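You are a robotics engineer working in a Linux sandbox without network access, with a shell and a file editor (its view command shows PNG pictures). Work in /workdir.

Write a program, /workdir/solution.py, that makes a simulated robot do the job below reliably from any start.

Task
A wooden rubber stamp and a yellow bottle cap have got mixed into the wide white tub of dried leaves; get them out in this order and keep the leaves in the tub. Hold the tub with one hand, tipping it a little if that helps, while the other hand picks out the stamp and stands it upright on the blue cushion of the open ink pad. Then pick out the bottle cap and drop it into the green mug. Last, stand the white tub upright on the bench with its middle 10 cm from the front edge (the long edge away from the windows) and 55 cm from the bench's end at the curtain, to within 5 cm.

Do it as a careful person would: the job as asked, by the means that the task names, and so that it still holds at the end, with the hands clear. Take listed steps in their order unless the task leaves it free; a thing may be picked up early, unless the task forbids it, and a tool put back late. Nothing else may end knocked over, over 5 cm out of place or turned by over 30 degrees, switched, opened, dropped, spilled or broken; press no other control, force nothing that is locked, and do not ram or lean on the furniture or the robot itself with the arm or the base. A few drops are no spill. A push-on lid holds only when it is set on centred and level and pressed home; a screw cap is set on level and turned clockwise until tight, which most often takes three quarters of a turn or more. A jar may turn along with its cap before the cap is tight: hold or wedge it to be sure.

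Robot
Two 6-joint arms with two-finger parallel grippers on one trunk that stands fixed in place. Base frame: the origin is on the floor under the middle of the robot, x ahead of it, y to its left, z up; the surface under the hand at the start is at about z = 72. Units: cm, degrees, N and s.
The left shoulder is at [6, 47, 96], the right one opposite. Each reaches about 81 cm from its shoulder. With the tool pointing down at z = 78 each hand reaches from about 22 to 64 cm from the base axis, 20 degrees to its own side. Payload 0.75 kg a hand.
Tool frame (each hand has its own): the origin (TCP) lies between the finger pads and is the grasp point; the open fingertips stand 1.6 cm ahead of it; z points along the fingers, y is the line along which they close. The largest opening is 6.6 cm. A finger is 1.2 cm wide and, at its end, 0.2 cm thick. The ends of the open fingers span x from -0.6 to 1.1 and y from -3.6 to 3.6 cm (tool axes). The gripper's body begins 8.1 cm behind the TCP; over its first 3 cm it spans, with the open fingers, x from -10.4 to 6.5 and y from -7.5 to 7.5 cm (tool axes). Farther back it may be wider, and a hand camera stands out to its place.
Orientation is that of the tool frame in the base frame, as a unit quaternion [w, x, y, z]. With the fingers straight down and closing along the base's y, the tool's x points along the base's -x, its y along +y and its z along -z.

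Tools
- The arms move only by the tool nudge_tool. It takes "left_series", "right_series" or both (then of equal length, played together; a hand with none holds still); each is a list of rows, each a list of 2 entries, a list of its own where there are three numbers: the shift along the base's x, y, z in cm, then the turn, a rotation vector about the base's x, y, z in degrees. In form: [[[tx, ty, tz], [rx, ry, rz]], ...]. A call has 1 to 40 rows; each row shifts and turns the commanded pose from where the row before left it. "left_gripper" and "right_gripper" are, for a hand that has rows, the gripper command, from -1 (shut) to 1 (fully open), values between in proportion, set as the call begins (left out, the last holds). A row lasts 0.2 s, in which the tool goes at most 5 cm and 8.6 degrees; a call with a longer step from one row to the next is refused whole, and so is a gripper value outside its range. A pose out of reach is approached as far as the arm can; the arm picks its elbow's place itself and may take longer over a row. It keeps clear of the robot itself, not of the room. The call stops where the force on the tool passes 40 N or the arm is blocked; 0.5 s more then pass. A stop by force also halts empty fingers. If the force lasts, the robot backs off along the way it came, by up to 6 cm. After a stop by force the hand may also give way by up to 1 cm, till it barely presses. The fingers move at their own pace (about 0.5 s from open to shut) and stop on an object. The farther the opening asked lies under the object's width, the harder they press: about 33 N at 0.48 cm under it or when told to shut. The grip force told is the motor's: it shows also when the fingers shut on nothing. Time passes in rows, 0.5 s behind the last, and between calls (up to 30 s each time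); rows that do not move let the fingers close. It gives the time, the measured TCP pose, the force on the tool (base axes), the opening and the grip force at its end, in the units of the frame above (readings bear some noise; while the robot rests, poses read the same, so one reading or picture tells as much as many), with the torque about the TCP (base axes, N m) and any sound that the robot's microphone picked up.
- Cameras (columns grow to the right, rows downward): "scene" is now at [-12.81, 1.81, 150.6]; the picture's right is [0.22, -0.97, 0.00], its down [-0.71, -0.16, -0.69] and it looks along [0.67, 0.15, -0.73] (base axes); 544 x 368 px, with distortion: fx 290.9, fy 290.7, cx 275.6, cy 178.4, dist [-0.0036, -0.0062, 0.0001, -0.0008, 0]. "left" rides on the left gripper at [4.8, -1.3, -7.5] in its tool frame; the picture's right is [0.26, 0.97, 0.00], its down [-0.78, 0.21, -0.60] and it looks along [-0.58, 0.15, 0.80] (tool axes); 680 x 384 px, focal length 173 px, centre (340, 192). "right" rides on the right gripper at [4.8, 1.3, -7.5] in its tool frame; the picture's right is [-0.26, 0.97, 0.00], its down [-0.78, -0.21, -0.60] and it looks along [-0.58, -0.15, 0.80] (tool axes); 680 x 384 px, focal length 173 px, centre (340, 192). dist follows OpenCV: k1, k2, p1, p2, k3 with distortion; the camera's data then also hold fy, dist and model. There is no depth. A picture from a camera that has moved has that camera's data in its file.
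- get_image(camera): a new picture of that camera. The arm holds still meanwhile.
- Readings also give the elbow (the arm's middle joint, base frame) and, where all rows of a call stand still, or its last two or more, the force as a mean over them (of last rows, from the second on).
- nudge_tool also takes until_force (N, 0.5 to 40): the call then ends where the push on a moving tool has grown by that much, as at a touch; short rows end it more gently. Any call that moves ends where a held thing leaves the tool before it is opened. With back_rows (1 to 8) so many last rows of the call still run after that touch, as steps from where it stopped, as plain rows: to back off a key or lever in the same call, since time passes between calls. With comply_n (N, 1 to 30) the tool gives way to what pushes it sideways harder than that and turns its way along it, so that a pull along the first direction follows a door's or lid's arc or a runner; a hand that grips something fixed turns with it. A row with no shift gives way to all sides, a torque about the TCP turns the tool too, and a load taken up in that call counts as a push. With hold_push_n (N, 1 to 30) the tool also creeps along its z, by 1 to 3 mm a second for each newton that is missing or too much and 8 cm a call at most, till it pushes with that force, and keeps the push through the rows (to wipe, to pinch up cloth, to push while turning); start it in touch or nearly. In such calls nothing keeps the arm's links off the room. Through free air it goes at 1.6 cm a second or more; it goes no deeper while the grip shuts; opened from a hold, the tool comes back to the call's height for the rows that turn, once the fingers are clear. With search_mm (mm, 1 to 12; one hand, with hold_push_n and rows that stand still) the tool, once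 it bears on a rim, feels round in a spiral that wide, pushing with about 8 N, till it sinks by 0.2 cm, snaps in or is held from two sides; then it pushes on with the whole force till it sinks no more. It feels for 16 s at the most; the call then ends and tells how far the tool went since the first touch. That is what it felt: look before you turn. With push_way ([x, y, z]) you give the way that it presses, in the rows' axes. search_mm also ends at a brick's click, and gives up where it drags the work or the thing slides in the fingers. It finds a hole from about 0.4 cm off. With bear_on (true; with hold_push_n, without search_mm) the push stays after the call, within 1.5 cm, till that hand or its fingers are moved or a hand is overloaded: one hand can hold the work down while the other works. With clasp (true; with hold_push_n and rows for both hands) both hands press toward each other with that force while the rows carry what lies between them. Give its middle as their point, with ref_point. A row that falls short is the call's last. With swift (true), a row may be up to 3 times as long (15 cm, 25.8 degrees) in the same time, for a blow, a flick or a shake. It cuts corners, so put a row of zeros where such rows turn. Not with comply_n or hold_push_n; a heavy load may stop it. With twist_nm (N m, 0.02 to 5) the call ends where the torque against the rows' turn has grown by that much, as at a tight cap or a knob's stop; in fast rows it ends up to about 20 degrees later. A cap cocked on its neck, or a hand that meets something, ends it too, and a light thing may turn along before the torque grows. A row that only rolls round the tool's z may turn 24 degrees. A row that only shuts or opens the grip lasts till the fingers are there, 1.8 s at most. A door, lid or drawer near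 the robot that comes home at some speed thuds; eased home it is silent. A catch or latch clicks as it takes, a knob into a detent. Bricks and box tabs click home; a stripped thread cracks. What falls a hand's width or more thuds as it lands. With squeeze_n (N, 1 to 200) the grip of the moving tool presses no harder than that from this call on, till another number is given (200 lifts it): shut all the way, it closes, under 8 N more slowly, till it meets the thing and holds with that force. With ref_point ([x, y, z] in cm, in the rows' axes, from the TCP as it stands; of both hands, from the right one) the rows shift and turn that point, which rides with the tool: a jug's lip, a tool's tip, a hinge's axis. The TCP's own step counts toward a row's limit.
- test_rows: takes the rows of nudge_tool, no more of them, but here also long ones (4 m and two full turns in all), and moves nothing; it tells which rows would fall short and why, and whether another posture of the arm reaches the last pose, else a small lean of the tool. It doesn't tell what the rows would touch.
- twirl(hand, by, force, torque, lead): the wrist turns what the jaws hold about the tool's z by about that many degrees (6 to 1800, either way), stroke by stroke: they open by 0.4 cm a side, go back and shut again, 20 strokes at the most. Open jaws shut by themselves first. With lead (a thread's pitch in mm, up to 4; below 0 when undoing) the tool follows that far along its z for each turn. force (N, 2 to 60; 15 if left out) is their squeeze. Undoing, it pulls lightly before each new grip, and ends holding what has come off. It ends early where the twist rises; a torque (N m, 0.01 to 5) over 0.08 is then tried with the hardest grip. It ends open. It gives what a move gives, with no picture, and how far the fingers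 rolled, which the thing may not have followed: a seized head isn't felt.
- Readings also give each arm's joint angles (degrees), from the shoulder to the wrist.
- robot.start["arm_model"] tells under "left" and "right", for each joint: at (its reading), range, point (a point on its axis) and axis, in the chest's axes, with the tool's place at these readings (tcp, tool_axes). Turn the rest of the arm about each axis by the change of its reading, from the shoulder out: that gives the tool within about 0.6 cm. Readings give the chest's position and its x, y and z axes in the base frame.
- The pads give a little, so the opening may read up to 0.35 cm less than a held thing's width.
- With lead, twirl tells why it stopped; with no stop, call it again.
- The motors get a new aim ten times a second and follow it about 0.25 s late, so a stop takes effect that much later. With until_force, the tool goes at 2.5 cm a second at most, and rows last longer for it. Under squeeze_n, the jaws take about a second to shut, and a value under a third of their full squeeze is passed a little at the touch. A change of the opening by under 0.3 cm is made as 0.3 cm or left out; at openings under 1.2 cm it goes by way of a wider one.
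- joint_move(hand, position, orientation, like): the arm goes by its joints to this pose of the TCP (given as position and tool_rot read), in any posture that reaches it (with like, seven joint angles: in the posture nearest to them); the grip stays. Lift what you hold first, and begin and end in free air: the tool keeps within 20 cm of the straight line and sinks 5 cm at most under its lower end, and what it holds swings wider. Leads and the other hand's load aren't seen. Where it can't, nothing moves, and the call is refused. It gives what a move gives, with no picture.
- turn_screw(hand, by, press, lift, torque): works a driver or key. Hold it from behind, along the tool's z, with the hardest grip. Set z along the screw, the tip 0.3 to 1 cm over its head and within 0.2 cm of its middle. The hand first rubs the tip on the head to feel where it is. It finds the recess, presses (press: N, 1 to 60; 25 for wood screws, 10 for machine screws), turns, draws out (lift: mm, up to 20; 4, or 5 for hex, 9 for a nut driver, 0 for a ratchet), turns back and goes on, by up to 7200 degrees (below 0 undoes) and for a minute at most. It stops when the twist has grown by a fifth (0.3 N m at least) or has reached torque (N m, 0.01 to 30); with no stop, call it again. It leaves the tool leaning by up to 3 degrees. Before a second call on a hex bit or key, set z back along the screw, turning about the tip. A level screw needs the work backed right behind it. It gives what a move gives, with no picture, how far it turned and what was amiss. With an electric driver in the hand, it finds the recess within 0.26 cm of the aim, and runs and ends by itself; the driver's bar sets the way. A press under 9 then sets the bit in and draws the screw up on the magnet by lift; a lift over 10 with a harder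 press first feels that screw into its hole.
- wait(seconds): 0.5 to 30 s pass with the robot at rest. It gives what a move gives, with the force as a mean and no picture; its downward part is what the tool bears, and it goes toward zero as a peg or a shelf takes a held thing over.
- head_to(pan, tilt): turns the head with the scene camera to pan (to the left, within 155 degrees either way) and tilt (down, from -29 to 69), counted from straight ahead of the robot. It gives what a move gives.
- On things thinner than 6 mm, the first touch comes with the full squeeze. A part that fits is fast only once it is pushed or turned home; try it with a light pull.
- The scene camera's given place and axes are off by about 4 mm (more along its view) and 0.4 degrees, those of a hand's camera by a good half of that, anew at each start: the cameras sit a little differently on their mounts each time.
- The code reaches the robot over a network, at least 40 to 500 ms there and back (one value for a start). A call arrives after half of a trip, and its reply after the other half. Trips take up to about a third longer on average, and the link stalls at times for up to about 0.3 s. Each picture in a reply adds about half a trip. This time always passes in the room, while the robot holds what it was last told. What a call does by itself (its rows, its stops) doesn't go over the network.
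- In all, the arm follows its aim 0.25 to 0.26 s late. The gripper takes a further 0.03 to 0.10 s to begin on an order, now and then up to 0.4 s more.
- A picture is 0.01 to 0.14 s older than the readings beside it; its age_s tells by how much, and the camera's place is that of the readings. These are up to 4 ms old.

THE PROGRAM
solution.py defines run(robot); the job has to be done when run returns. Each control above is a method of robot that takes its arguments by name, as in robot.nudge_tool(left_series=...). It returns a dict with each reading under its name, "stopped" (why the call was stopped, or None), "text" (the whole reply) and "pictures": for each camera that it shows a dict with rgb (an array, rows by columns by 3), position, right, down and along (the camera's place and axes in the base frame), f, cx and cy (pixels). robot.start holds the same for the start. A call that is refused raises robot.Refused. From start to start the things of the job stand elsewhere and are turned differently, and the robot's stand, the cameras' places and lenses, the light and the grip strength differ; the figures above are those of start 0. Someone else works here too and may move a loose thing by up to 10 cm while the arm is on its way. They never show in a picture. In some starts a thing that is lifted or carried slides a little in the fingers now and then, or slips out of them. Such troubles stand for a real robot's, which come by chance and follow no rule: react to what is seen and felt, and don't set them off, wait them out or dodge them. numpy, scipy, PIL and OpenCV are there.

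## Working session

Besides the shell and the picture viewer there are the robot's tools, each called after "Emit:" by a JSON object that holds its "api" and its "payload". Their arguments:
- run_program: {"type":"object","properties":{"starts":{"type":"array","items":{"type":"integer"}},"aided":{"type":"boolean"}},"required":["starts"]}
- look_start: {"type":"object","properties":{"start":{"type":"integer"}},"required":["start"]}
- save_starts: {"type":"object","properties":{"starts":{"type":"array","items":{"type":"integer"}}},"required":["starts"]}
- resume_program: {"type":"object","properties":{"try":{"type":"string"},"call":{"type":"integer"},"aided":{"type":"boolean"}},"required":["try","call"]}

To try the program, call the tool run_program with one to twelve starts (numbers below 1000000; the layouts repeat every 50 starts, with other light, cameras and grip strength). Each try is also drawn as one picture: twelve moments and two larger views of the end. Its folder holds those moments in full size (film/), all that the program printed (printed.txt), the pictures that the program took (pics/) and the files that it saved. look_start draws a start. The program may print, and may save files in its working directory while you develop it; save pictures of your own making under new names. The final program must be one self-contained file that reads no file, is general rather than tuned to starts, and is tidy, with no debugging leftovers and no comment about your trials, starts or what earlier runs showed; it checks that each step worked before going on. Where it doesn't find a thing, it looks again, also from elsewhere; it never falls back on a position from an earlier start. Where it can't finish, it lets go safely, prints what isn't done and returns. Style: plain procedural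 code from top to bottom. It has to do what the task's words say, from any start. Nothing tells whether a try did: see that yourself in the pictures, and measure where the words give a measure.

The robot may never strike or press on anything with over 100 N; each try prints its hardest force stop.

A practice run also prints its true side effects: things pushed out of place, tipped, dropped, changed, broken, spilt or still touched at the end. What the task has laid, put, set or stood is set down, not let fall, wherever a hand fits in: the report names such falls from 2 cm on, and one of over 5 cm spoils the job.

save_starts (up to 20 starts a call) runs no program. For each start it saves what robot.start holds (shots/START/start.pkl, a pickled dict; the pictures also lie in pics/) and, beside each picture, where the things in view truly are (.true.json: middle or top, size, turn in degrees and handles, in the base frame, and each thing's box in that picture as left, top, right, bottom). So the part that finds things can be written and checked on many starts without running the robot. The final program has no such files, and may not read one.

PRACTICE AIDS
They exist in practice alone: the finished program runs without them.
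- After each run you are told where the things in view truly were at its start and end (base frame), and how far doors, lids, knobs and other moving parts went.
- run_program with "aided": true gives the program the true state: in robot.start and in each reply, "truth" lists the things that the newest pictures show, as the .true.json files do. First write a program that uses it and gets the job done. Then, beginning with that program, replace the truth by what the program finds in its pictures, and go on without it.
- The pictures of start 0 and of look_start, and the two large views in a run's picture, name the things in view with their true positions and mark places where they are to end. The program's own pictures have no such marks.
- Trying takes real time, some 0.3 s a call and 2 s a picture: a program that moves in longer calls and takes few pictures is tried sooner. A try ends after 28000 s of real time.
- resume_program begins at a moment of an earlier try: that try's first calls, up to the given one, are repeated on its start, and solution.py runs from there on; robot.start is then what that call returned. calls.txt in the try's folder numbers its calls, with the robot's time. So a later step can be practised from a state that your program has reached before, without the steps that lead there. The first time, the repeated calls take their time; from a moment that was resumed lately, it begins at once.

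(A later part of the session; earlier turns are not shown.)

```bash
cd /workdir && sed -n 1,520p solution.py
```

```text
"""Get a rubber stamp and a bottle cap out of a tub of leaves, then stand the tub at its place.

Lengths are in cm and angles in degrees. A pose is a 4 x 4 matrix in the base frame, and most
geometry functions take whole arrays of poses. `job` holds the robot, its last readings and what
has been seen of the things so far.
"""
from types import SimpleNamespace

import cv2
import numpy as np
from scipy.optimize import least_squares
from scipy.spatial.transform import Rotation

# The robot. Joints: waist, shoulder, elbow, forearm roll, wrist pitch, wrist roll.
HANDS = ('left', 'right')
OTHER = {'left': 'right', 'right': 'left'}
SIDE = {'left': 1, 'right': -1}
SHOULDER = {'left': (6, 47, 96), 'right': (6, -47, 96)}
UPPER_ARM, FOREARM, WRIST_TO_TCP = 30.59, 30.0, 19.97
JOINT_FRICTION = np.array([0.2, 1.3, 0.55, 0.2, 0.2, 0.2])   # how far a joint trails its aim
JOINT_DOUBT = np.array([0.7, 1.2, 1.5, 2.0, 2.5, 2.0])        # how far its reading may be off
FULL_OPENING, TIP = 6.6, 1.6
PLATFORM_FRONT, PLATFORM_TOP = 18.0, 83.3

# The things. Heights are counted from the bench top.
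BENCH = 72.0
GOAL_FROM_FRONT, GOAL_FROM_END = 10.0, 55.0
STRIP_DEPTH = 29.0   # of the bench's dark front strip; behind it lie cardboard and clutter
TUB_RADIUS, TUB_HEIGHT, TUB_WALL, TUB_SLOPE = 5.9, 5.6, 0.5, 12.5
TUB_FLOOR, LEAF_LEVEL = 0.4, 1.5
MUG_RADIUS, MUG_HEIGHT = 3.9, 9.5
CUSHION_SIZE, CUSHION_HEIGHT = (10.15, 6.35), 1.4
KNOB_RADIUS, KNOB_HEIGHT = 1.6, 6.2
CAP_RADIUS, CAP_HEIGHT = 1.6, 1.3


class Unfinished(Exception):
    """A step could not be done, although it was tried again."""


# ---------------------------------------------------------------------------------- geometry

def over(x):
    return np.maximum(x, 0)


def norm(v):
    return np.sqrt((np.asarray(v) ** 2).sum(-1))


def wrap(angle, period=360):
    return (angle + period / 2) % period - period / 2


def azimuth(v):
    return np.degrees(np.arctan2(v[..., 1], v[..., 0]))


def shift(x, y, z):
    x, y, z = np.broadcast_arrays(x, y, z)
    pose = np.tile(np.eye(4), x.shape + (1, 1))
    pose[..., :3, 3] = np.stack([x, y, z], -1)
    return pose


def turn(axis, angle):
    angle = np.radians(angle)
    i, j = {'x': (1, 2), 'y': (2, 0), 'z': (0, 1)}[axis]
    pose = np.tile(np.eye(4), np.shape(angle) + (1, 1))
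    pose[..., i, i] = pose[..., j, j] = np.cos(angle)
    pose[..., j, i] = np.sin(angle)
    pose[..., i, j] = -np.sin(angle)
    return pose


def twist(x, y, z):
    return turn('z', z) @ turn('y', y) @ turn('x', x)


def place_of(pose):
    return pose[..., :3, 3]


def at(point):
    return shift(*np.moveaxis(np.asarray(point, float), -1, 0))


def yaw_of(pose):
    return azimuth(pose[..., :3, 0])


def tilt_of(pose):
    return np.degrees(np.arccos(np.clip(pose[..., 2, 2], -1, 1)))


def apply(pose, points):
    return points @ np.swapaxes(pose[..., :3, :3], -1, -2) + pose[..., None, :3, 3]


def inverse(pose):
    return np.linalg.inv(pose)


def rotation_between(a, b):
    """The rotation vector, about the base's axes, that turns pose a into pose b."""
    turned = b[..., :3, :3] @ np.swapaxes(a[..., :3, :3], -1, -2)
    return Rotation.from_matrix(turned).as_rotvec(degrees=True)


def blend(a, b, shares):
    """Poses on the straight way from a to b."""
    poses = at(place_of(a) + np.outer(shares, place_of(b) - place_of(a)))
    turns = Rotation.from_rotvec(np.outer(shares, rotation_between(a, b)), degrees=True)
    poses[:, :3, :3] = turns.as_matrix() @ a[:3, :3]
    return poses


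def pointing(heading, tilt, roll=0):
    """A tool tilted from straight down toward a heading; unrolled, its camera is underneath."""
    return turn('z', heading) @ turn('y', 180 - tilt) @ turn('z', roll)


def tool_pose(hand, joints):
    q = np.moveaxis(joints, -1, 0)
    return (at(SHOULDER[hand]) @ turn('z', q[0]) @ turn('y', q[1]) @ shift(0, 0, UPPER_ARM)
            @ turn('y', q[2]) @ shift(0, 0, FOREARM)
            @ turn('z', q[3]) @ turn('y', q[4]) @ turn('z', q[5]) @ shift(0, 0, WRIST_TO_TCP))


def wrist_of(hand, pose):
    """The wrist's place as seen from the shoulder."""
    return place_of(pose) - WRIST_TO_TCP * pose[..., :3, 2] - SHOULDER[hand]


def joints_for(hand, pose):
    wrist = wrist_of(hand, pose)
    reach = np.clip(norm(wrist), 5, UPPER_ARM + FOREARM - 0.01)
    line = np.degrees(np.arccos(wrist[..., 2] / norm(wrist)))
    excess = UPPER_ARM ** 2 - FOREARM ** 2
    above = np.degrees(np.arccos((reach ** 2 + excess) / (2 * UPPER_ARM * reach)))
    below = np.degrees(np.arccos((reach ** 2 - excess) / (2 * FOREARM * reach)))
    rest = turn('y', -line - below) @ turn('z', -azimuth(wrist)) @ pose
    return np.stack([azimuth(wrist), line - above, above + below, azimuth(rest[..., :3, 2]),
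                     tilt_of(rest), 180 - azimuth(rest[..., 2, :3]) % 360], -1)


def minimise(cost, low, high, samples=1200, rounds=14):
    """Random search in a box that closes in on its best finds; gives the best and its cost."""
    rng = np.random.default_rng(0)
    low, high = np.array(low, float), np.array(high, float)
    tried = rng.uniform(low, high, (samples, len(low)))
    costs = cost(*tried.T)
    for k in range(rounds):
        best = np.argsort(costs)[:max(6, int(samples / 20 * 0.78 ** k))]
        noise = rng.normal(size=(samples // 6, len(low))) * (high - low) * 0.1 * 0.78 ** k
        fresh = np.clip(tried[rng.choice(best, len(noise))] + noise, low, high)
        tried, costs = np.vstack([tried[best], fresh]), np.r_[costs[best], cost(*fresh.T)]
    return tried[costs.argmin()], costs.min()


def circle(radius, z=0.0, count=16):
    angles = np.linspace(0, 2 * np.pi, count, endpoint=False)
    return np.column_stack([radius * np.cos(angles), radius * np.sin(angles), np.full(count, z)])


def box_edges(low, high, spacing=100):
    """Points along the edges of a box."""
    lines = [np.linspace(a, b, int(np.ceil((b - a) / spacing)) + 1) for a, b in zip(low, high)]
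    grid = np.stack(np.meshgrid(*lines), -1).reshape(-1, 3)
    return grid[((grid == low) | (grid == high)).sum(1) >= 2]


# ------------------------------------------------------------------------------------ vision

def ring_outline(radius):
    return circle(radius, count=72), circle(1, count=72)


def rectangle_outline(length, width):
    along = np.linspace(-0.44, 0.44, 18)
    points, normals = [], []
    for sign in (1, -1):
        points += [(a * length, sign * width / 2, 0) for a in along]
        points += [(sign * length / 2, a * width, 0) for a in along]
        normals += [(0, sign, 0)] * len(along) + [(sign, 0, 0)] * len(along)
    return np.array(points), np.array(normals, float)


def ramp(x, zero, one):
    return np.clip((x - zero) / (one - zero), 0, 1)


def colour_map(rgb, colour):
    """How much each pixel has of a colour, from 0 to 1."""
    r, g, b = np.moveaxis(rgb.astype(np.float32), -1, 0)
    if colour == 'white':
        return np.minimum(np.minimum(r, g), b) / 255
    if colour == 'blue':
        return over(b - np.maximum(1.1 * r, g)) / 150
    if colour == 'green':
        return ramp((g - np.maximum(r, b)) / (g + 20), 0.08, 0.22)
    hue, strength = 60 * (g - b) / np.maximum(r - b, 1), (r - b) / (r + 25)
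    if colour == 'yellow':
        return ramp(hue, 35, 41) * ramp(hue, 64, 58) * ramp(strength, 0.32, 0.44) * ramp(r, 50, 80)
    if colour == 'shaded yellow':
        return ramp(hue, 28, 34) * ramp(hue, 56, 50) * ramp(strength, 0.3, 0.42)
    return ramp(hue, 8, 15) * ramp(hue, 42, 36) * ramp(strength, 0.14, 0.25) * ramp(r, 55, 85)


# Things that are found by a level outline: its colour, its shape and its height.
OUTLINES = {'tub': ('white', ring_outline(TUB_RADIUS), TUB_HEIGHT),
            'mug': ('white', ring_outline(MUG_RADIUS), MUG_HEIGHT),
            'pad': ('blue', rectangle_outline(*CUSHION_SIZE), CUSHION_HEIGHT)}

# Things that are found by their silhouette, as convex parts. The stamp's origin is the middle of
# its knob, with x along the block; the mug's is the middle of its rim, with x toward the handle.
STAMP_PARTS = [box_edges((-3, -1.3, -5.6), (3, 1.3, -4.2)),
               np.vstack([circle(0.65, -4.2), circle(0.65, -2.6)]),
               np.vstack([circle(0.65, -2.6)] + [circle(np.sqrt(KNOB_RADIUS ** 2 - z * z), z)
                                                 for z in (-0.6, 0, 0.6, 1.1, 1.5)])]
CAP_PARTS = [np.vstack([circle(CAP_RADIUS - 0.05, z * CAP_HEIGHT) for z in (-0.5, 0.5)])]
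SOLIDS = {'stamp': ('wood', STAMP_PARTS), 'cap': ('yellow', CAP_PARTS)}
LEAST_SHARE = {'stamp': 0.3, 'cap': 0.06}   # of its silhouette, that has to show among the leaves
MUG_BODY = np.vstack([circle(MUG_RADIUS + 0.5, z) for z in (-MUG_HEIGHT, 0)])
MUG_HANDLE = np.array([(4.4 + 2.9 * np.cos(a), 0, 2.8 * np.sin(a) - 4.2)
                       for a in np.linspace(-1.4, 1.4, 15)])


def view_of(picture, correction=np.eye(4)):
    camera = at(picture['position'])
    camera[:3, :3] = np.column_stack([picture['right'], picture['down'], picture['along']])
    return SimpleNamespace(rgb=np.asarray(picture['rgb']), camera=correction @ camera,
                           focal=np.array([picture['f'], picture.get('fy', picture['f'])]),
                           centre=np.array([picture['cx'], picture['cy']]),
                           dist=picture.get('dist', (0, 0)), fingers=[], off_strip=False, found=None,
                           moved=np.inf)


def colours_in(view, colour):
    """A view's colour map. Off the bench's dark strip, wood colour tells nothing and is left open."""
    image = colour_map(view.rgb, colour)
    if colour == 'wood':
        image[view.off_strip & (image > 0.1)] = np.nan
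    return image


def project(view, points):
    local = (points - place_of(view.camera)) @ view.camera[:3, :3]
    flat = local[..., :2] / np.maximum(local[..., 2:], 0.1)
    square = np.minimum((flat ** 2).sum(-1, keepdims=True), 2)
    return flat * (1 + view.dist[0] * square + view.dist[1] * square ** 2) * view.focal + view.centre


def sample(image, pixels, outside=np.nan):
    """The image's values between its pixels."""
    flat = pixels.reshape(-1, 2).astype(np.float32)
    grid = np.resize(flat, (len(flat) // 1000 + 1, 1000, 2))
    values = cv2.remap(image, grid, None, cv2.INTER_LINEAR, borderValue=outside)
    return values.ravel()[:len(flat)].reshape(pixels.shape[:-1])


def search_outline(view, image, outline, around, span, heights, yaws):
    """The level poses near a point at which an outline has the best contrast, the best first."""
    points, normals = outline[0][::2], outline[1][::2]
    xs, ys = (np.arange(-s, s + 0.01, 0.3) for s in np.broadcast_to(span, 2))
    grid = np.stack(np.meshgrid(xs, ys, heights), -1).reshape(-1, 3) + around
    best, best_yaw = np.zeros(len(grid)), np.zeros(len(grid))
    for yaw in yaws:
        inner, outer = (sample(image, project(view, grid[:, None] + apply(turn('z', yaw), ring)))
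                        for ring in (points - 0.25 * normals, points + 0.55 * normals))
        score = np.sqrt(np.clip(np.nan_to_num(inner - outer), 0, 0.4)).mean(1)
        best_yaw[score > best] = yaw
        best = np.maximum(best, score)
    found = []
    for _ in range(3):
        k = best.argmax()
        found.append(at(grid[k]) @ turn('z', best_yaw[k]))
        best[norm(grid[:, :2] - grid[k, :2]) < 1.5] = 0
    return found


def refine_outline(view, image, outline, pose, doubt):
    """Fit an outline to the edges near it; gives its pose and the share of it that was seen.

    `doubt` tells how far its height and its tilt may be off.
    """
    points, normals = outline
    scale = view.focal[0] / norm(place_of(pose) - place_of(view.camera))
    change, doubts = np.zeros(6), np.array([5, 5, doubt[0], doubt[1], doubt[1], 20])

    def moved(change):
        return at(place_of(pose) + change[:3]) @ twist(*change[3:]) @ turn('z', yaw_of(pose))

    for reach in (0.6, 0.35, 0.2):
        pixels = project(view, apply(moved(change), points))
        along = project(view, apply(moved(change), points + 0.1 * normals @ turn('z', 90)[:3, :3]))
        across = (along - pixels)[:, ::-1] * (1, -1) / (norm(along - pixels)[:, None] + 1e-9)
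        across *= np.sign(((pixels - pixels.mean(0)) * across).sum())
        steps = np.linspace(-1, 1, 41) * max(reach * scale, 1.5)
        probes = pixels[:, None] + steps[:, None] * across[:, None]
        drop = np.nan_to_num(sample(image, probes - 0.8 * across[:, None])
                             - sample(image, probes + 0.8 * across[:, None]))
        best = drop.argmax(1)
        good = (drop.max(1) > 0.06) & (best > 0) & (best < len(steps) - 1)
        edges = probes[np.arange(len(points)), best]

        def misses(change):
            off = ((project(view, apply(moved(change), points)) - edges) * across).sum(1)
            return np.r_[off[good] / 0.4, change / doubts]

        fit = least_squares(misses, change, bounds=(-2 * doubts, 2 * doubts), loss='cauchy', max_nfev=30)
        change = fit.x
    return moved(change), (abs(fit.fun[:-6]) < 2).sum() / len(points)


def silhouette(view, parts):
    """The mask of convex parts whose corners are given as pixels."""
    mask = np.zeros(view.image.shape, np.uint8)
    for corners in parts:
        cv2.fillConvexPoly(mask, cv2.convexHull(np.int32(np.clip(corners, -999, 999) * 16)), 1, shift=4)
    return mask


def close_up(view, target, radius, colour):
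    """A colour map as a camera in the same place would show it, looking straight at a target.

    What lies outside the picture or behind the hand's own fingers is left open, as NaN, and so is
    white among wood, which may be the stamp's label.
    """
    eye = place_of(view.camera)
    line = target - eye
    camera = at(eye) @ turn('z', azimuth(line)) @ turn('y', np.degrees(np.arccos(line[2] / norm(line))))
    size = int(14 * radius)
    focal = size / 2 * norm(line) / radius
    pixels = np.stack(np.meshgrid(np.arange(size), np.arange(size)), -1) - size / 2
    rays = apply(camera, np.dstack([pixels, np.full((size, size), focal)]).reshape(-1, 3))
    image, white = (sample(colours_in(view, c), project(view, rays)).reshape(size, size)
                    for c in (colour, 'white'))
    near = SimpleNamespace(image=image, camera=camera, focal=focal, centre=size / 2, dist=(0, 0))
    hidden = silhouette(near, [project(near, apply(view.camera, finger)) for finger in view.fingers])
    image[((hidden > 0) | (white > 0.55) & (colour == 'wood')) & (image < 0.4)] = np.nan
    return near


def fit_solid(views, name, pose_for, spans, samples=900, prior=0, in_leaves=False):
    """Fit the stamp's or the cap's silhouette; `pose_for` takes values within plus or minus `spans`.

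    Leaves hide what lies under their level and may cover some of the rest, so that among them
    other colours count little against a fit.
    Gives the pose, a score, and whether enough of the silhouette has the thing's colour.
    """
    colour, parts = SOLIDS[name]
    spans = np.array(spans, float)
    middle = apply(pose_for(*0 * spans), np.vstack(parts)).mean(0)
    close_ups = [close_up(view, middle, spans[0] + 6, colour) for view in views]
    against, lowest = (0.12, BENCH + LEAF_LEVEL) if in_leaves else (0.6, 0)
    rewards = [np.nan_to_num(near.image - against * (1 - near.image)) for near in close_ups]

    def masks(near, poses):
        corners = [np.maximum(apply(poses, part), (-np.inf, -np.inf, lowest)) for part in parts]
        return (silhouette(near, each) for each in zip(*[project(near, part) for part in corners]))

    def cost(*values):
        values = np.array(values)
        poses = pose_for(*values * spans[:, None])
        scores = [[cv2.sumElems(reward * mask)[0] for mask in masks(near, poses)]
                  for near, reward in zip(close_ups, rewards)]
        return prior * (values ** 2).sum(0) - np.sum(scores, 0)

    best, price = minimise(cost, -np.ones(len(spans)), np.ones(len(spans)), samples)
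    pose = pose_for(*best * spans)
    inside = np.concatenate([near.image[next(masks(near, pose[None])) > 0] for near in close_ups])
    known = np.isfinite(inside).sum()
    share = np.nansum(inside) / max(known, len(inside) / 2, 1)
    return SimpleNamespace(pose=pose, share=share, score=-price,
                           good=share > (LEAST_SHARE[name] if in_leaves else 0.45))


def top_view(view, image, xs, ys, z):
    """An image laid onto a level plane: rows along x, columns along y."""
    grid = np.stack(np.meshgrid(xs, ys, [z], indexing='ij'), -1)[:, :, 0]
    return sample(image, project(view, grid))


def patches(view, colour, around, span, size, count=1):
    """The spots on a level plane near a point that have the most of a colour, each with how much."""
    xs, ys = (c + np.arange(-s, s, 0.25) for c, s in zip(around, np.broadcast_to(span, 2)))
    image = np.nan_to_num(top_view(view, colours_in(view, colour), xs, ys, around[2]))
    image = cv2.GaussianBlur(image, (0, 0), size / 0.25, borderType=cv2.BORDER_CONSTANT)
    found = []
    for _ in range(count):
        i, j = np.unravel_index(image.argmax(), image.shape)
        found.append((np.array([xs[i], ys[j], around[2]]), image[i, j]))
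        image[np.hypot(xs[:, None] - xs[i], ys - ys[j]) < 6] = 0
    return found


def find_outline(view, name, around, span, by_hand):
    """The pose of the tub's rim, the mug's rim or the cushion near a point, and how sure that is.

    Sure is the share of the outline that was seen, less a little where it lies away from the point.
    """
    colour, outline, height = OUTLINES[name]
    around = middle = np.r_[around[:2], BENCH + height]
    if name == 'pad' and np.max(span) > 4:
        middle, span = patches(view, 'blue', around, span, 2.5)[0][0], 4
    if name == 'mug' and np.max(span) > 6:
        spot, amount = patches(view, 'green', around - (0, 0, 6), np.add(span, 3), 2.5)[0]
        if amount < 0.1:
            return at(around), 0
        middle, span = spot + (0, 0, 6), 6
    image = colour_map(view.rgb, colour)
    starts = search_outline(view, image, outline, middle, span, (-1, 0, 1) if by_hand else (0,),
                            np.arange(0, 180, 10) if name == 'pad' else (0,))
    doubt = (0.05, 0.3) if not by_hand else (0.6, 2) if name == 'pad' else (2, 4)
    fits = [refine_outline(view, image, outline, pose, doubt) for pose in starts]
    return max([(pose, share - 0.07 * min(norm(place_of(pose) - around), 2.5)) for pose, share in fits],
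               key=lambda fit: fit[1])


def with_lid(view, pad):
    """The cushion's pose, turned so that the edges of the pad's open lid lie on its +y side."""
    points, normals = rectangle_outline(11, 7.2)
    free = normals[:, 1] >= 0
    probes = (points + (0, 7.2, -0.8))[free] + np.linspace(-0.9, 0.9, 7)[:, None, None] * normals[free]
    image = colour_map(view.rgb, 'white')
    return max([pad, pad @ turn('z', 180)], key=lambda pose: np.percentile(np.nan_to_num(
        np.ptp(sample(image, project(view, apply(pose, probes))), axis=0)), 35))


def with_handle(view, mug):
    """The mug's pose, turned so that the green beside its body lies on its +x side."""
    green = close_up(view, place_of(mug) - (0, 0, 4), 10, 'green')
    body = silhouette(green, [project(green, apply(mug, MUG_BODY))])
    beside = cv2.GaussianBlur(np.nan_to_num(green.image) * (1 - body), (0, 0), 2)
    poses = mug @ turn('z', np.arange(0, 360, 6))
    return poses[np.nansum(sample(beside, project(green, apply(poses, MUG_HANDLE))), 1).argmax()]


def first_step(profiles, places):
    """Where profiles that run from the dark bench outward turn bright, and how many agree on it."""
    inside = np.stack([profiles[:, k:k - 14] for k in range(6)]).max(0)
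    outside = np.stack([profiles[:, k:k - 14] for k in range(8, 14)]).min(0)
    edges = (outside > 1.45 * inside + 15) & (outside > 90)
    found = places[7 + edges.argmax(1)][edges.any(1)]
    if not len(found):
        return None, 0
    agree = abs(found[:, None] - found) < 0.8
    group = agree[agree.sum(1).argmax()]
    return np.median(found[group]), group.sum()


# ---------------------------------------------------------------------------------- planning

def hand_boxes(hand):
    """The gripper's rail, its camera, the bracket opposite and the wrist, in the tool frame."""
    camera = sorted((-0.4 * SIDE[hand], -2.6 * SIDE[hand]))
    return [((-3.2, -7.4, -11.2), (2.2, 7.4, -8)), ((2.2, camera[0], -9), (6.5, camera[1], -6.8)),
            ((-11.3, -2.3, -14), (-3.2, 2.3, -8.1)), ((-3.2, -3.2, -23), (3.2, 3.2, -11.2))]


BODY_POINTS = {hand: np.vstack([box_edges(*box, spacing=3.1) for box in hand_boxes(hand)])
               for hand in HANDS}
STAMP_POINTS = np.vstack([box_edges((-3.1, -1.3, -KNOB_HEIGHT), (3.1, 1.3, -4.2), 3.2),
                          circle(KNOB_RADIUS, count=6), [(0, 0, KNOB_RADIUS)]])
NOTHING = np.zeros((0, 3))
TUB_POINTS = np.vstack([circle(TUB_RADIUS, count=24), circle(4.7, -TUB_HEIGHT, count=24)])


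def finger_points(opening, sides=(-1, 1), spacing=1.3, faces=(0, 1)):
    """Points along the fingers' edges; face 0 is the inner one."""
    back = np.arange(0, 6.8, spacing)
    half_width, thickness = 0.6 + 0.33 * back, 0.2 + 0.345 * back
    return np.vstack([np.column_stack([0.2 + a * half_width, b * (opening / 2 + c * thickness), TIP - back])
                      for a in (-1, 1) for b in sides for c in faces])


def hand_points(hand, opening):
    return np.vstack([finger_points(opening), BODY_POINTS[hand]])


def outside(*excess):
    """The distance to a solid from the excesses over its bounds; below zero inside it."""
    return np.sqrt(sum(over(e) ** 2 for e in excess)) + np.minimum(np.maximum.reduce(excess), 0)


def coordinates(points, frame=np.eye(4)):
    return np.ascontiguousarray(np.moveaxis(apply(inverse(frame), points), -1, 0), np.float32)


def to_box(xyz, low, high):
    return outside(*[np.maximum(a - c, c - b) for c, a, b in zip(xyz, low, high)])


def to_hand(points, hand, pose, opening):
    x, y, z = xyz = coordinates(points, pose)
    back, aside = TIP - z, abs(y) - opening / 2
    fingers = outside(0.95 * (abs(x - 0.2) - np.minimum(0.6 + 0.33 * back, 2.8)),
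                      np.maximum(0.95 * (aside - np.minimum(0.2 + 0.345 * back, 2.7)), -aside),
                      np.maximum(-back, back - 9.7))
    return np.minimum.reduce([fingers] + [to_box(xyz, *box) for box in hand_boxes(hand)])


def to_tub_wall(points, tub):
    x, y, z = coordinates(points, tub)
    middle = TUB_RADIUS - TUB_WALL / 2 + np.tan(np.radians(TUB_SLOPE)) * np.minimum(z, 0)
    return outside(abs(np.hypot(x, y) - middle) - TUB_WALL / 2, z)


def to_stamp(points, stamp):
    x, y, z = xyz = coordinates(points, stamp)
    return np.minimum(to_box(xyz, (-3.1, -1.3, -KNOB_HEIGHT), (3.1, 1.3, -4.2)),
                      outside(np.hypot(x, y) - KNOB_RADIUS, abs(z + 2) - 3.6))


def to_things(job, points, skip=()):
    """The distance from each point to the surroundings and to the things that are not skipped."""
    x, _, z = coordinates(points)
    gaps = [np.maximum(x - PLATFORM_FRONT, z - PLATFORM_TOP)]
    if job.front is not None:   # the clutter is low at first, then high
```

```bash
cd /workdir && sed -n 520,1000p solution.py
```

```text
    if job.front is not None:   # the clutter is low at first, then high
        back = job.front + STRIP_DEPTH
        gaps += [np.maximum(back - x, z - BENCH - 3), back + 12 - x]
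    if job.pad is not None:
        gaps.append(to_box(coordinates(points, job.pad), (-5.5, -3.6, -9), (5.5, 10.8, 0.2)))
    if job.mug is not None:
        mug = coordinates(points, job.mug)
        gaps += [outside(np.hypot(mug[0], mug[1]) - MUG_RADIUS - 0.5, mug[2]),
                 to_box(mug, (0, -1.5, -12), (8, 1.5, -1))]
    if 'bench' not in skip:
        gaps.append(z - BENCH)
    if 'tub' not in skip and job.tub is not None:
        gaps.append(to_tub_wall(points, job.tub))
    if 'stamp' not in skip and job.stamp is not None:
        gaps.append(to_stamp(points, job.stamp))
    return np.minimum.reduce(gaps)


def room(job, hand, pose, opening, skip=()):
    """How much room a hand has beyond its margin, which grows from the fingertips backward."""
    points = np.vstack([hand_points(hand, opening), job.load[hand]])
    margin = np.clip(0.2 + 0.16 * (TIP - points[:, 2]), 0.2, 1.5)
    return (to_things(job, apply(pose, points), skip) - margin).min(-1)


def between_hands(hand, pose, opening, other_pose, other_opening):
    other = OTHER[hand]
    ours = to_hand(apply(pose, hand_points(hand, opening)), other, other_pose, other_opening)
    theirs = to_hand(apply(other_pose, hand_points(other, other_opening)), hand, pose, opening)
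    return np.minimum(ours.min(-1), theirs.min(-1))


def strain(hand, pose):
    """A cost for poses near the end of the arm's reach, a joint's stop or a straight wrist."""
    _, shoulder, elbow, forearm, pitch, roll = np.moveaxis(joints_for(hand, pose), -1, 0)
    return (over(norm(wrist_of(hand, pose)) - 55) ** 2 / 6 + over(shoulder - 60) ** 2 / 20
            + over(elbow - 145) ** 2 / 40 + over(30 - pitch) ** 2 / 60 + over(pitch - 108) ** 2 / 50
            + over(abs(forearm) - 120) ** 2 / 300 + over(abs(roll) - 150) ** 2 / 80)


def awkwardness(job, hand, pose, opening, skip=()):
    return strain(hand, pose) + 2 * over(-room(job, hand, pose, opening, skip)) ** 2


def crowding(job, hand, pose, opening):
    """A cost for coming near the other hand where that one is now."""
    other = OTHER[hand]
    gap = between_hands(hand, pose, opening, pose_now(job, other), opening_of(job, other))
    return over(2.5 - gap) ** 2


def turning(job, hand, pose):
    """A cost for the way that the joints have to go."""
    return (norm(joints_for(hand, pose) - joints_now(job, hand)) / 200) ** 2


def rim_grip(where, lean, flip, height=0.0):
    """The tool's pose, in the tub's frame, that pinches the wall at the azimuth `where`.

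    The fingers lie flat on the wall and lean along it; the more they lean, the less deep they
    can go, since the wall is round. `height` lifts the tool along the wall and a little inward,
    since the arm drifts outward on its way down.
    """
    depth, angle = np.interp(abs(lean), (25, 55), (2.0, 1.2)), np.radians(abs(lean))
    behind = depth / np.tan(np.radians(72) - angle)
    bulge = (behind + 1.2 * np.cos(angle)) ** 2 / (8 * TUB_RADIUS)
    return (turn('z', where) @ shift(TUB_RADIUS - TUB_WALL / 2 - bulge / 2, 0, 0) @ turn('y', TUB_SLOPE)
            @ shift(-0.06 * height, np.sign(lean) * np.minimum(abs(lean) / 15, 1) * behind / 4,
                    height - depth + 0.6 * np.sin(angle))
            @ turn('x', lean) @ turn('y', 180) @ turn('z', 90 + 180 * np.round(flip))
            @ shift(-0.2, 0, -TIP))


RIM_OPENING, CAP_OPENING, STAMP_LIFT = 3.1, 4.05, 6.6
PRICE_LIMIT = 5.0   # a grasp that costs more than this would bump into something


def plan_view(job, hand, target, distance, steep=20, apart=0):
    """A pose from which the hand's camera looks down at a point, ahead of the open fingers.

    The line of sight keeps within `steep` of the vertical, and the camera moves by `apart` at least.
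    A stamp that stands at a low point is seen against the bench's dark strip.
    """
    knob, low = np.r_[target[:2], BENCH + CUSHION_HEIGHT + KNOB_HEIGHT], target[2] < BENCH + 5

    def pose_for(heading, tilt, roll):
        return at(target) @ pointing(heading, tilt, roll) @ shift(-2.5, 0, -distance)

    def cost(*values):
        pose = pose_for(*values)
        eye, eye_now = (place_of(tool @ shift(4.8, 0, -7.5)) for tool in (pose, pose_now(job, hand)))
        slant = np.degrees(np.arccos((eye - target)[:, 2] / norm(eye - target)))
        total = (awkwardness(job, hand, pose, FULL_OPENING) + crowding(job, hand, pose, FULL_OPENING)
                 + (over(slant - steep) / 15) ** 2 + (over(apart - norm((eye - eye_now)[:, :2])) / 3) ** 2
                 + turning(job, hand, pose))
        if low and job.front is not None:
            behind = knob[0] + (knob - eye)[:, 0] * (knob[2] - BENCH) / np.maximum((eye - knob)[:, 2], 1)
            total += (over(abs(behind - job.front - STRIP_DEPTH / 2) + 4 - STRIP_DEPTH / 2) / 3) ** 2
        return total

    return pose_for(*minimise(cost, (-180, 0, -180), (180, 45, 180), 600)[0])


def plan_glance(job, hand, pose, name, least):
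    """A pose at least so far above the given one, and turned much alike, from which the hand's camera
    sees the whole outline of a thing, clear of the fingers and of what they hold."""
    eye, points = job.eye[hand], apply(getattr(job, name), OUTLINES[name][1][0][::3])
    held, opening = project(eye, job.load[hand])[:, 0], opening_of(job, hand)

    def cost(x, y, z, tilt):
        poses = shift(x, y, z) @ pose @ turn('y', tilt)
        column, row = np.moveaxis(project(eye, apply(inverse(poses), points)), -1, 0)
        hidden = over(18 - row) + over(row - 145) + over(abs(column - eye.centre[0]) - 290)
        if len(held):
            hidden += over(np.minimum(column - held.min(), held.max() - column) + 10)
        return ((hidden ** 2).mean(1) / 60 + over(2 - room(job, hand, poses, opening)) ** 2
                + strain(hand, poses) + crowding(job, hand, poses, opening)
                + (x * x + y * y + z * z) / 200 + (tilt / 12) ** 2)

    best = minimise(cost, (-16, -16, least, -35), (16, 16, least + 12, 35), 700, 12)[0]
    return shift(*best[:3]) @ pose @ turn('y', best[3])


def stamp_grasp(heading, tilt, roll, flip, depth):
    """The tool's pose in the stamp's frame."""
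    return pointing(heading, tilt, roll + 180 * np.round(flip)) @ shift(-0.2, 0, depth)


def stamp_on_pad(half_turn, askew):
    return turn('z', 180 * np.round(half_turn) + askew) @ shift(0, 0, KNOB_HEIGHT)


def tub_room(job, tub):
    """How far the tub would be from other things; the stamp counts only once it is out."""
    skip = ['tub', 'bench'] + ['stamp'] * in_tub(job, job.stamp)
    return to_things(job, apply(tub, TUB_POINTS), skip).min(-1)


def in_tub(job, thing):
    return bool(thing is not None and norm((place_of(thing) - place_of(job.tub))[:2]) < TUB_RADIUS + 0.5)


def station_cost(job, tub):
    """The cost of standing the tub somewhere for a while: clear of things and not yet at its goal."""
    spare = tub_room(job, tub)
    spot = place_of(tub)[:, :2]
    return (over(1.5 - spare) ** 2 + over(7.7 - norm(spot - job.goal)) ** 2
            + over(job.front + 7.2 - spot[:, 0]) ** 2 + (norm(spot - place_of(job.tub)[:2]) / 30) ** 2)


def plan_stamp(job, hand, with_hold, may_move):
    """Choose the hand's grasp on the knob, the other hand's on the tub and the tub's place."""
    other, fallen = OTHER[hand], float(tilt_of(job.stamp) > 1)
    opening = FULL_OPENING - 1.6 * fallen

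    def cost(heading, tilt, roll, flip, depth, half_turn, askew, where, lean, hold_flip, x, y):
        grasp, moved = stamp_grasp(heading, tilt, roll, flip, depth), shift(x, y, 0)
        taken = moved @ job.stamp @ grasp
        lifted = shift(0, 0, STAMP_LIFT) @ taken
        placed = job.pad @ stamp_on_pad(half_turn, askew) @ grasp
        swing = norm(joints_for(hand, lifted) - joints_for(hand, placed)) / 250
        wall = to_tub_wall(apply(job.stamp @ grasp, hand_points(hand, opening)), job.tub).min(-1)
        liking = swing ** 2 + (askew / 14) ** 2 + ((tilt - 30) / 40) ** 2 + (depth - 0.3) ** 2
        total = (awkwardness(job, hand, taken, opening, ['stamp', 'tub'])
                 + awkwardness(job, hand, placed, FULL_OPENING, ['stamp'])
                 + strain(hand, taken @ shift(0, 0, -6)) + strain(hand, shift(0, 0, 4) @ placed)
                 + 2 * over(0.9 - wall) ** 2 + 10 * over(0.2 - wall) ** 2
                 + (roll / 50) ** 2 + 1.5 * np.round(flip) + liking / (1 + 3 * fallen))
        if with_hold:
            hold = moved @ job.tub @ rim_grip(SIDE[hand] * where, lean, hold_flip)
            total += awkwardness(job, other, hold, RIM_OPENING, ['tub', 'stamp']) + (lean / 80) ** 2
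            total += strain(other, shift(0, 0, 7) @ hold)
            total += fallen * over(0.5 - to_stamp(apply(hold, finger_points(RIM_OPENING)),
                                                  moved @ job.stamp).min(-1)) ** 2
        else:
            hold = pose_now(job, other)
            total += turning(job, hand, taken)
        if may_move:
            total += station_cost(job, moved @ job.tub)
        stamps = [apply(shift(x, y, z) @ job.stamp, STAMP_POINTS) for z in (0, STAMP_LIFT)]
        gaps = [between_hands(hand, pose, opening, hold, 1) for pose in (taken, lifted)]
        gaps += [to_hand(points, other, hold, 1).min(-1) + 0.5 for points in stamps]
        return total + over(2.2 - np.minimum.reduce(gaps)) ** 2

    free, askew = 12 * may_move, 10 + 18 * fallen
    best, price = minimise(cost, (-180, 5, -40, 0, 0.3 - fallen, 0, -askew, -290, -54, 0, -free, -free),
                           (180, 62 + 23 * fallen, 40, fallen, 0.3, 1, askew, -50, 54, 1, free, free),
                           int((7000 if with_hold else 1500) * (1 + 2 * fallen)), 18)
    return SimpleNamespace(grasp=stamp_grasp(*best[:5]), opening=opening, price=price, yaw=0,
                           grip=(SIDE[hand] * best[7], *best[8:10]), tub=shift(*best[10:], 0) @ job.tub)


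def plan_placing(job, hand, grasp):
    """The stamp's pose on the cushion that is handiest with this grasp, in the cushion's frame."""
    def cost(half_turn, askew):
        placed = job.pad @ stamp_on_pad(half_turn, askew) @ grasp
        return (awkwardness(job, hand, placed, FULL_OPENING) + strain(hand, shift(0, 0, 4) @ placed)
                + turning(job, hand, placed) + (askew / 14) ** 2)

    return stamp_on_pad(*minimise(cost, (0, -28), (1, 28), 120, 6)[0])


def plan_tipping(job, hand, middle):
    """Poses that take a lifted thing's `middle` over the tub and tip it, so that leaves slide off."""
    tool, opening, holder = pose_now(job, hand), opening_of(job, hand), pose_now(job, OTHER[hand])
    share, way = np.linspace(0, 1, 5)[:, None], (place_of(job.tub) - middle) * (1, 1, 0)
    over_tub = at(middle + np.minimum(2 * share, 1)[..., None] * way)

    def poses_for(direction, yaw, up):
        return (over_tub @ shift(0, 0, up * share) @ turn('z', direction) @ turn('y', 48 * share)
                @ turn('z', yaw * share - direction) @ at(-middle) @ tool)

    def cost(direction, yaw, up):
        poses = poses_for(direction, yaw, up)[1:]
        load_gap = to_hand(apply(poses, job.load[hand]), OTHER[hand], holder, 1).min(-1)
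        return (2 * (strain(hand, poses) + 2 * over(0.9 - room(job, hand, poses, opening)) ** 2
                     + crowding(job, hand, poses, opening) + over(1.5 - load_gap) ** 2).mean(0)
                + (yaw / 90) ** 2 + (up / 4) ** 2)

    best = minimise(cost, (-180, -80, 0), (180, 80, 4), 600)[0]
    return poses_for(*best[:, None])[:, 0]


def cap_grasp(heading, tilt, flip, short):
    """The tool's pose from the cap's middle, with the fingertips just above the cap's foot."""
    low = 0.35 + 0.6 * np.sin(np.radians(tilt)) - CAP_HEIGHT / 2
    return (turn('z', heading) @ shift(-short, 0, low) @ pointing(0, tilt, 180 * np.round(flip))
            @ shift(-0.2, 0, -TIP))


def plan_cap(job, hand, with_hold, may_move):
    """Choose the hand's grasp on the cap, the other hand's on the tub and the tub's place and turn."""
    other, cap = OTHER[hand], at(place_of(inverse(job.tub) @ job.cap))
    side = azimuth(place_of(cap))

    def tub_for(x, y, yaw):
        return shift(x, y, 0) @ job.tub @ turn('z', yaw)

    def cost(heading, tilt, flip, short, where, lean, hold_flip, x, y, yaw):
        tub = tub_for(x, y, yaw)
        taken = tub @ cap @ cap_grasp(side + heading, tilt, flip, short)
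        fingers = to_tub_wall(apply(taken, finger_points(CAP_OPENING, spacing=0.25, faces=[1])), tub).min(-1)
        body = to_tub_wall(apply(taken, BODY_POINTS[hand]), tub).min(-1)
        total = (awkwardness(job, hand, taken, CAP_OPENING, ['tub'])
                 + strain(hand, taken @ shift(0, 0, -7)) + (tilt / 90) ** 2 + (short / 0.5) ** 2
                 + 16 * over(0.3 - fingers) ** 2 + 60 * over(0.1 - fingers) ** 2 + over(1.2 - body) ** 2)
        if with_hold:
            hold = tub @ rim_grip(side + where, lean, hold_flip)
            total += awkwardness(job, other, hold, RIM_OPENING, ['tub'])
        else:
            hold = pose_now(job, other)
            total += turning(job, hand, taken)
        gaps = [between_hands(hand, taken @ shift(0, 0, -back), CAP_OPENING, hold, 0.7) for back in (0, 3)]
        total += 3 * over(1.4 - np.minimum(*gaps)) ** 2
        return total + station_cost(job, tub) + (yaw / 200) ** 2 if may_move else total

    free = np.array([16, 16, 165]) * may_move
    fan = 40 if with_hold and norm(place_of(cap)[:2]) > 1.2 else 180
    options = [minimise(cost, np.r_[-fan, 0, 0, -0.5, -fan - 5, lean - 10, 0, -free],
                        np.r_[fan, 34, 1, 0.5, fan + 5, lean + 10, 1, free], 5000 if may_move else 2500, 18)
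               for lean in ((-48, 48) if with_hold else (0,))]
    best, price = min(options, key=lambda option: option[1])
    return SimpleNamespace(grasp=cap_grasp(yaw_of(job.tub) - yaw_of(job.cap) + side + best[0], *best[1:4]),
                           opening=CAP_OPENING, grip=(side + best[4], *best[5:7]), tub=tub_for(*best[7:]),
                           yaw=best[9], price=price)


def plan_lift(job, hand):
    """The end of a straight way up out of the tub that keeps off its wall and off the other hand."""
    start, opening = pose_now(job, hand), opening_of(job, hand)
    shares = np.array([[0.15], [0.3], [0.5], [0.75], [1]])

    def cost(x, y):
        poses = shift(x * shares, y * shares, 7.5 * shares) @ start
        return (3 * awkwardness(job, hand, poses, opening, ['bench']) + crowding(job, hand, poses, opening)
                + (x * x + y * y) / 100).sum(0)

    return shift(*minimise(cost, (-8, -8), (8, 8), 200, 8)[0], 7.5) @ start


def plan_drop(job, hand):
    """The tool's pose, from the middle of the mug's rim, that has the cap just inside the mug."""
    def pose_for(heading, tilt, roll):
        return shift(0, 0, -1) @ pointing(heading, tilt, roll) @ at(-job.load[hand].mean(0))

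    def cost(heading, tilt, roll):
        pose = at(place_of(job.mug)) @ pose_for(heading, tilt, roll)
        return (awkwardness(job, hand, shift(0, 0, 3.5) @ pose, CAP_OPENING) + (tilt / 12) ** 2
                + crowding(job, hand, pose, CAP_OPENING) + turning(job, hand, pose))

    return pose_for(*minimise(cost, (-180, 0, -180), (180, 30, 180), 600)[0])


def tub_path(start, end, yaw, bow, shares):
    """The tub's poses on a way that may bow to one side; one row of poses for each share."""
    line = end - place_of(start)[:2]
    aside = line[..., ::-1] * (-1, 1) / (norm(line)[..., None] + 1e-6) * np.asarray(bow)[..., None]
    steps = [line * s + aside * np.sin(np.pi * s) for s in shares]
    return np.array([shift(step[..., 0], step[..., 1], 0) @ start @ turn('z', yaw * s)
                     for step, s in zip(steps, shares)])


def plan_carry(job, hand, end, yaw):
    """Choose a grip and a way to take the tub to a spot, turned by `yaw` unless that is None."""
    def cost(where, lean, flip, x, y, turned, bow):
        tubs = tub_path(job.tub, end + np.column_stack([x, y]), turned, bow, np.linspace(0, 1, 5))
        holds = tubs @ rim_grip(where, lean, flip)
        spare = tub_room(job, tubs[1:])
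        total = (awkwardness(job, hand, holds, RIM_OPENING, ['tub']).max(0)
                 + strain(hand, tubs[[0, -1]] @ rim_grip(where, lean, flip, 6)).sum(0)
                 + 2 * over(1.2 - spare.min(0)) ** 2 + (x * x + y * y) / 3 + (bow / 15) ** 2
                 + (lean / 70) ** 2)
        rolls = abs(np.diff(joints_for(hand, holds), axis=0)).max((0, 2))
        return total + over(rolls - 50) / 10 + (turned / 200 if yaw is None else (turned - yaw) / 12) ** 2

    best, price = minimise(cost, (-180, -42, 0, -3, -3, -150, -9), (180, 42, 1, 3, 3, 150, 9), 1200, 18)
    return SimpleNamespace(hand=hand, grip=best[:3], end=end + best[3:5], yaw=best[5], bow=best[6],
                           price=price)


# ------------------------------------------------------------------------------------ motion

def read_pose(job, hand):
    w, x, y, z = job.state[hand + '_tool_rot']
    pose = at(job.state[hand + '_position'])
    pose[:3, :3] = Rotation.from_quat([x, y, z, w]).as_matrix()
    return pose


def joints_read(job, hand):
    return joints_for(hand, read_pose(job, hand))


def joints_now(job, hand):
    """The joint angles, corrected by what the hand's camera has told about them."""
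    return joints_read(job, hand) + job.offset[hand]


def pose_now(job, hand):
    return tool_pose(hand, joints_now(job, hand))


def opening_of(job, hand):
    return job.state[hand + '_width']


def lead_of(job, hand):
    """How far each joint's aim lies ahead of it, as a share of its friction."""
    return np.clip((job.aim[hand] - joints_read(job, hand)) / JOINT_FRICTION, -1, 1)


def send(job, hand, aims):
    """Take the arm's aim through a row of joint angles; False if the arm was stopped."""
    start = joints_read(job, hand) + JOINT_FRICTION * lead_of(job, hand)
    poses, rows = tool_pose(hand, np.vstack([start, aims])), []
    for step, turned in zip(np.diff(place_of(poses), axis=0), rotation_between(poses[:-1], poses[1:])):
        count = int(max(norm(step) / 4.5, norm(turned) / 8)) + 1
        rows += [[(step / count).tolist(), (turned / count).tolist()]] * count
    for k in range(0, len(rows), 40):
        job.state = job.robot.nudge_tool(**{hand + '_series': rows[k:k + 40]})
        if job.state['stopped']:
            job.aim[hand] = joints_read(job, hand)
            return False
    job.aim[hand] = aims[-1]
    return True


def play(job, hand, path):
    """Follow a path of joint angles, leading each joint by its friction; False if it was stopped."""
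    last, lead, aims = joints_now(job, hand), lead_of(job, hand), []
    for joints in path:
        last, lead = joints, np.clip(lead + (joints - last) / 0.1, -1, 1)
        aims.append(joints + JOINT_FRICTION * lead - job.offset[hand])
    return send(job, hand, aims)


def rest(job, hand):
    """Take the lead off the joints, since they creep after it, but for a light push downward."""
    send(job, hand, [joints_read(job, hand) + JOINT_FRICTION * (0, 0.4, 0, 0, 0, 0)])


def is_at(job, hand, target, tolerance):
    """Whether a hand is within so many cm of a pose; 5 degrees count as 1 cm."""
    pose = pose_now(job, hand)
    return max(norm(place_of(target) - place_of(pose)), norm(rotation_between(pose, target)) / 5) < tolerance


def length_of(poses):
    """The length of a way through poses; 2.5 degrees count as 1 cm."""
    return max(norm(np.diff(place_of(poses), axis=0)).sum(),
               norm(rotation_between(poses[:-1], poses[1:])).sum() / 2.5)


def paced(poses, pace):
    """Shares of a way, one for each row, that start and end gently; `pace` is in cm a row."""
    even = np.linspace(0, 1, int(1.3 * length_of(poses) / pace) + 3)[1:]
    return even - 0.1 * np.sin(2 * np.pi * even)


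def move(job, hand, target, pace=2.0, tolerance=0.25, corrections=2):
    """Go straight to a pose and correct what is left over; False if the arm was stopped or blocked."""
    for attempt in range(corrections + 1):
        if is_at(job, hand, target, tolerance):
            break
        start = pose_now(job, hand)
        shares = paced(np.array([start, target]), pace)
        if not play(job, hand, joints_for(hand, blend(start, target, shares))):
            return False
        before, after = (norm(place_of(target) - place_of(pose)) for pose in (start, pose_now(job, hand)))
        if attempt > 0 and after > max(1.1, 0.7 * before):
            return False
    return True


def sweep(job, hand, poses, pace=1.5):
    """Go through a row of poses without a halt."""
    joints = np.vstack([joints_now(job, hand), joints_for(hand, poses[1:])])
    shares, marks = paced(poses, pace), np.linspace(0, 1, len(poses))
    return play(job, hand, np.column_stack([np.interp(shares, marks, joint) for joint in joints.T]))


def travel(job, hand, target):
    """Go to a pose by the joints, bending the way round whatever lies on it."""
    start, end, other = joints_now(job, hand), joints_for(hand, target), OTHER[hand]
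    opening, shares = opening_of(job, hand), np.linspace(0, 1, 19)

    def path_for(bend, shares):
        return start + shares[:, None] * (end - start) + np.sin(np.pi * shares)[:, None] * bend

    def spare(poses):
        gap = between_hands(hand, poses, opening, pose_now(job, other), opening_of(job, other))
        return np.minimum(room(job, hand, poses, opening), gap - 1)

    ends = tool_pose(hand, np.array([start, end]))
    (first, last), gain = spare(ends), np.clip(0.6 * (length_of(ends) - 6), 0, 6)   # short ways stay straight
    wanted = np.minimum(2, np.minimum(first + gain * shares, last + gain * (1 - shares)))

    def cost(*bend):
        bend = np.stack(bend, -1)
        path = path_for(bend[:, None], shares)
        limits = over(20 - path[..., 4]) + over(path[..., 1] - 66) + over(abs(path[..., 5]) - 170)
        short = over(wanted - spare(tool_pose(hand, path)))
        return (short ** 2 + (limits / 10) ** 2).sum(1) + (norm(bend) / 50) ** 2

    bend = np.zeros(6)
    if cost(*bend[:, None])[0] > 0.15:
        widest = np.array([20, 30, 30, 40, 30, 50])
        bend = minimise(cost, -widest, widest, 240, 10)[0]
    rows = paced(tool_pose(hand, path_for(bend, shares)), 1.5 + gain / 4)
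    return play(job, hand, path_for(bend, rows)) and move(job, hand, target, tolerance=0.8, corrections=1)


def set_fingers(job, hand, opening, squeeze=200):
    """Open or shut the fingers; gives the opening that they reach."""
    job.state = job.robot.nudge_tool(**{hand + '_series': [[[0, 0, 0], [0, 0, 0]]] * 2,
                                        hand + '_gripper': 2 * opening / FULL_OPENING - 1},
                                     squeeze_n=squeeze)
    return opening_of(job, hand)


def park(job, hand):
    """Take a hand out of the scene camera's view of the bench."""
    target = shift(33, 40 * SIDE[hand], 100) @ pointing(-20 * SIDE[hand], 0)
    for attempt in range(3):
        if is_at(job, hand, target, 4):
            return
        if attempt > 0:
            move(job, hand, pose_now(job, hand) @ shift(0, 0, -4), corrections=0)
        travel(job, hand, target)


# ----------------------------------------------------------------------------------- looking

def take_view(job, camera):
    picture = job.robot.get_image(camera=camera)['pictures'][camera]
    if camera == 'scene':
        return view_of(picture)
    tool = pose_now(job, camera)
    view = view_of(picture, tool @ inverse(read_pose(job, camera)))
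    view.fingers = [apply(inverse(view.camera) @ tool, finger_points(opening_of(job, camera), [side]))
                    for side in (-1, 1)]
```

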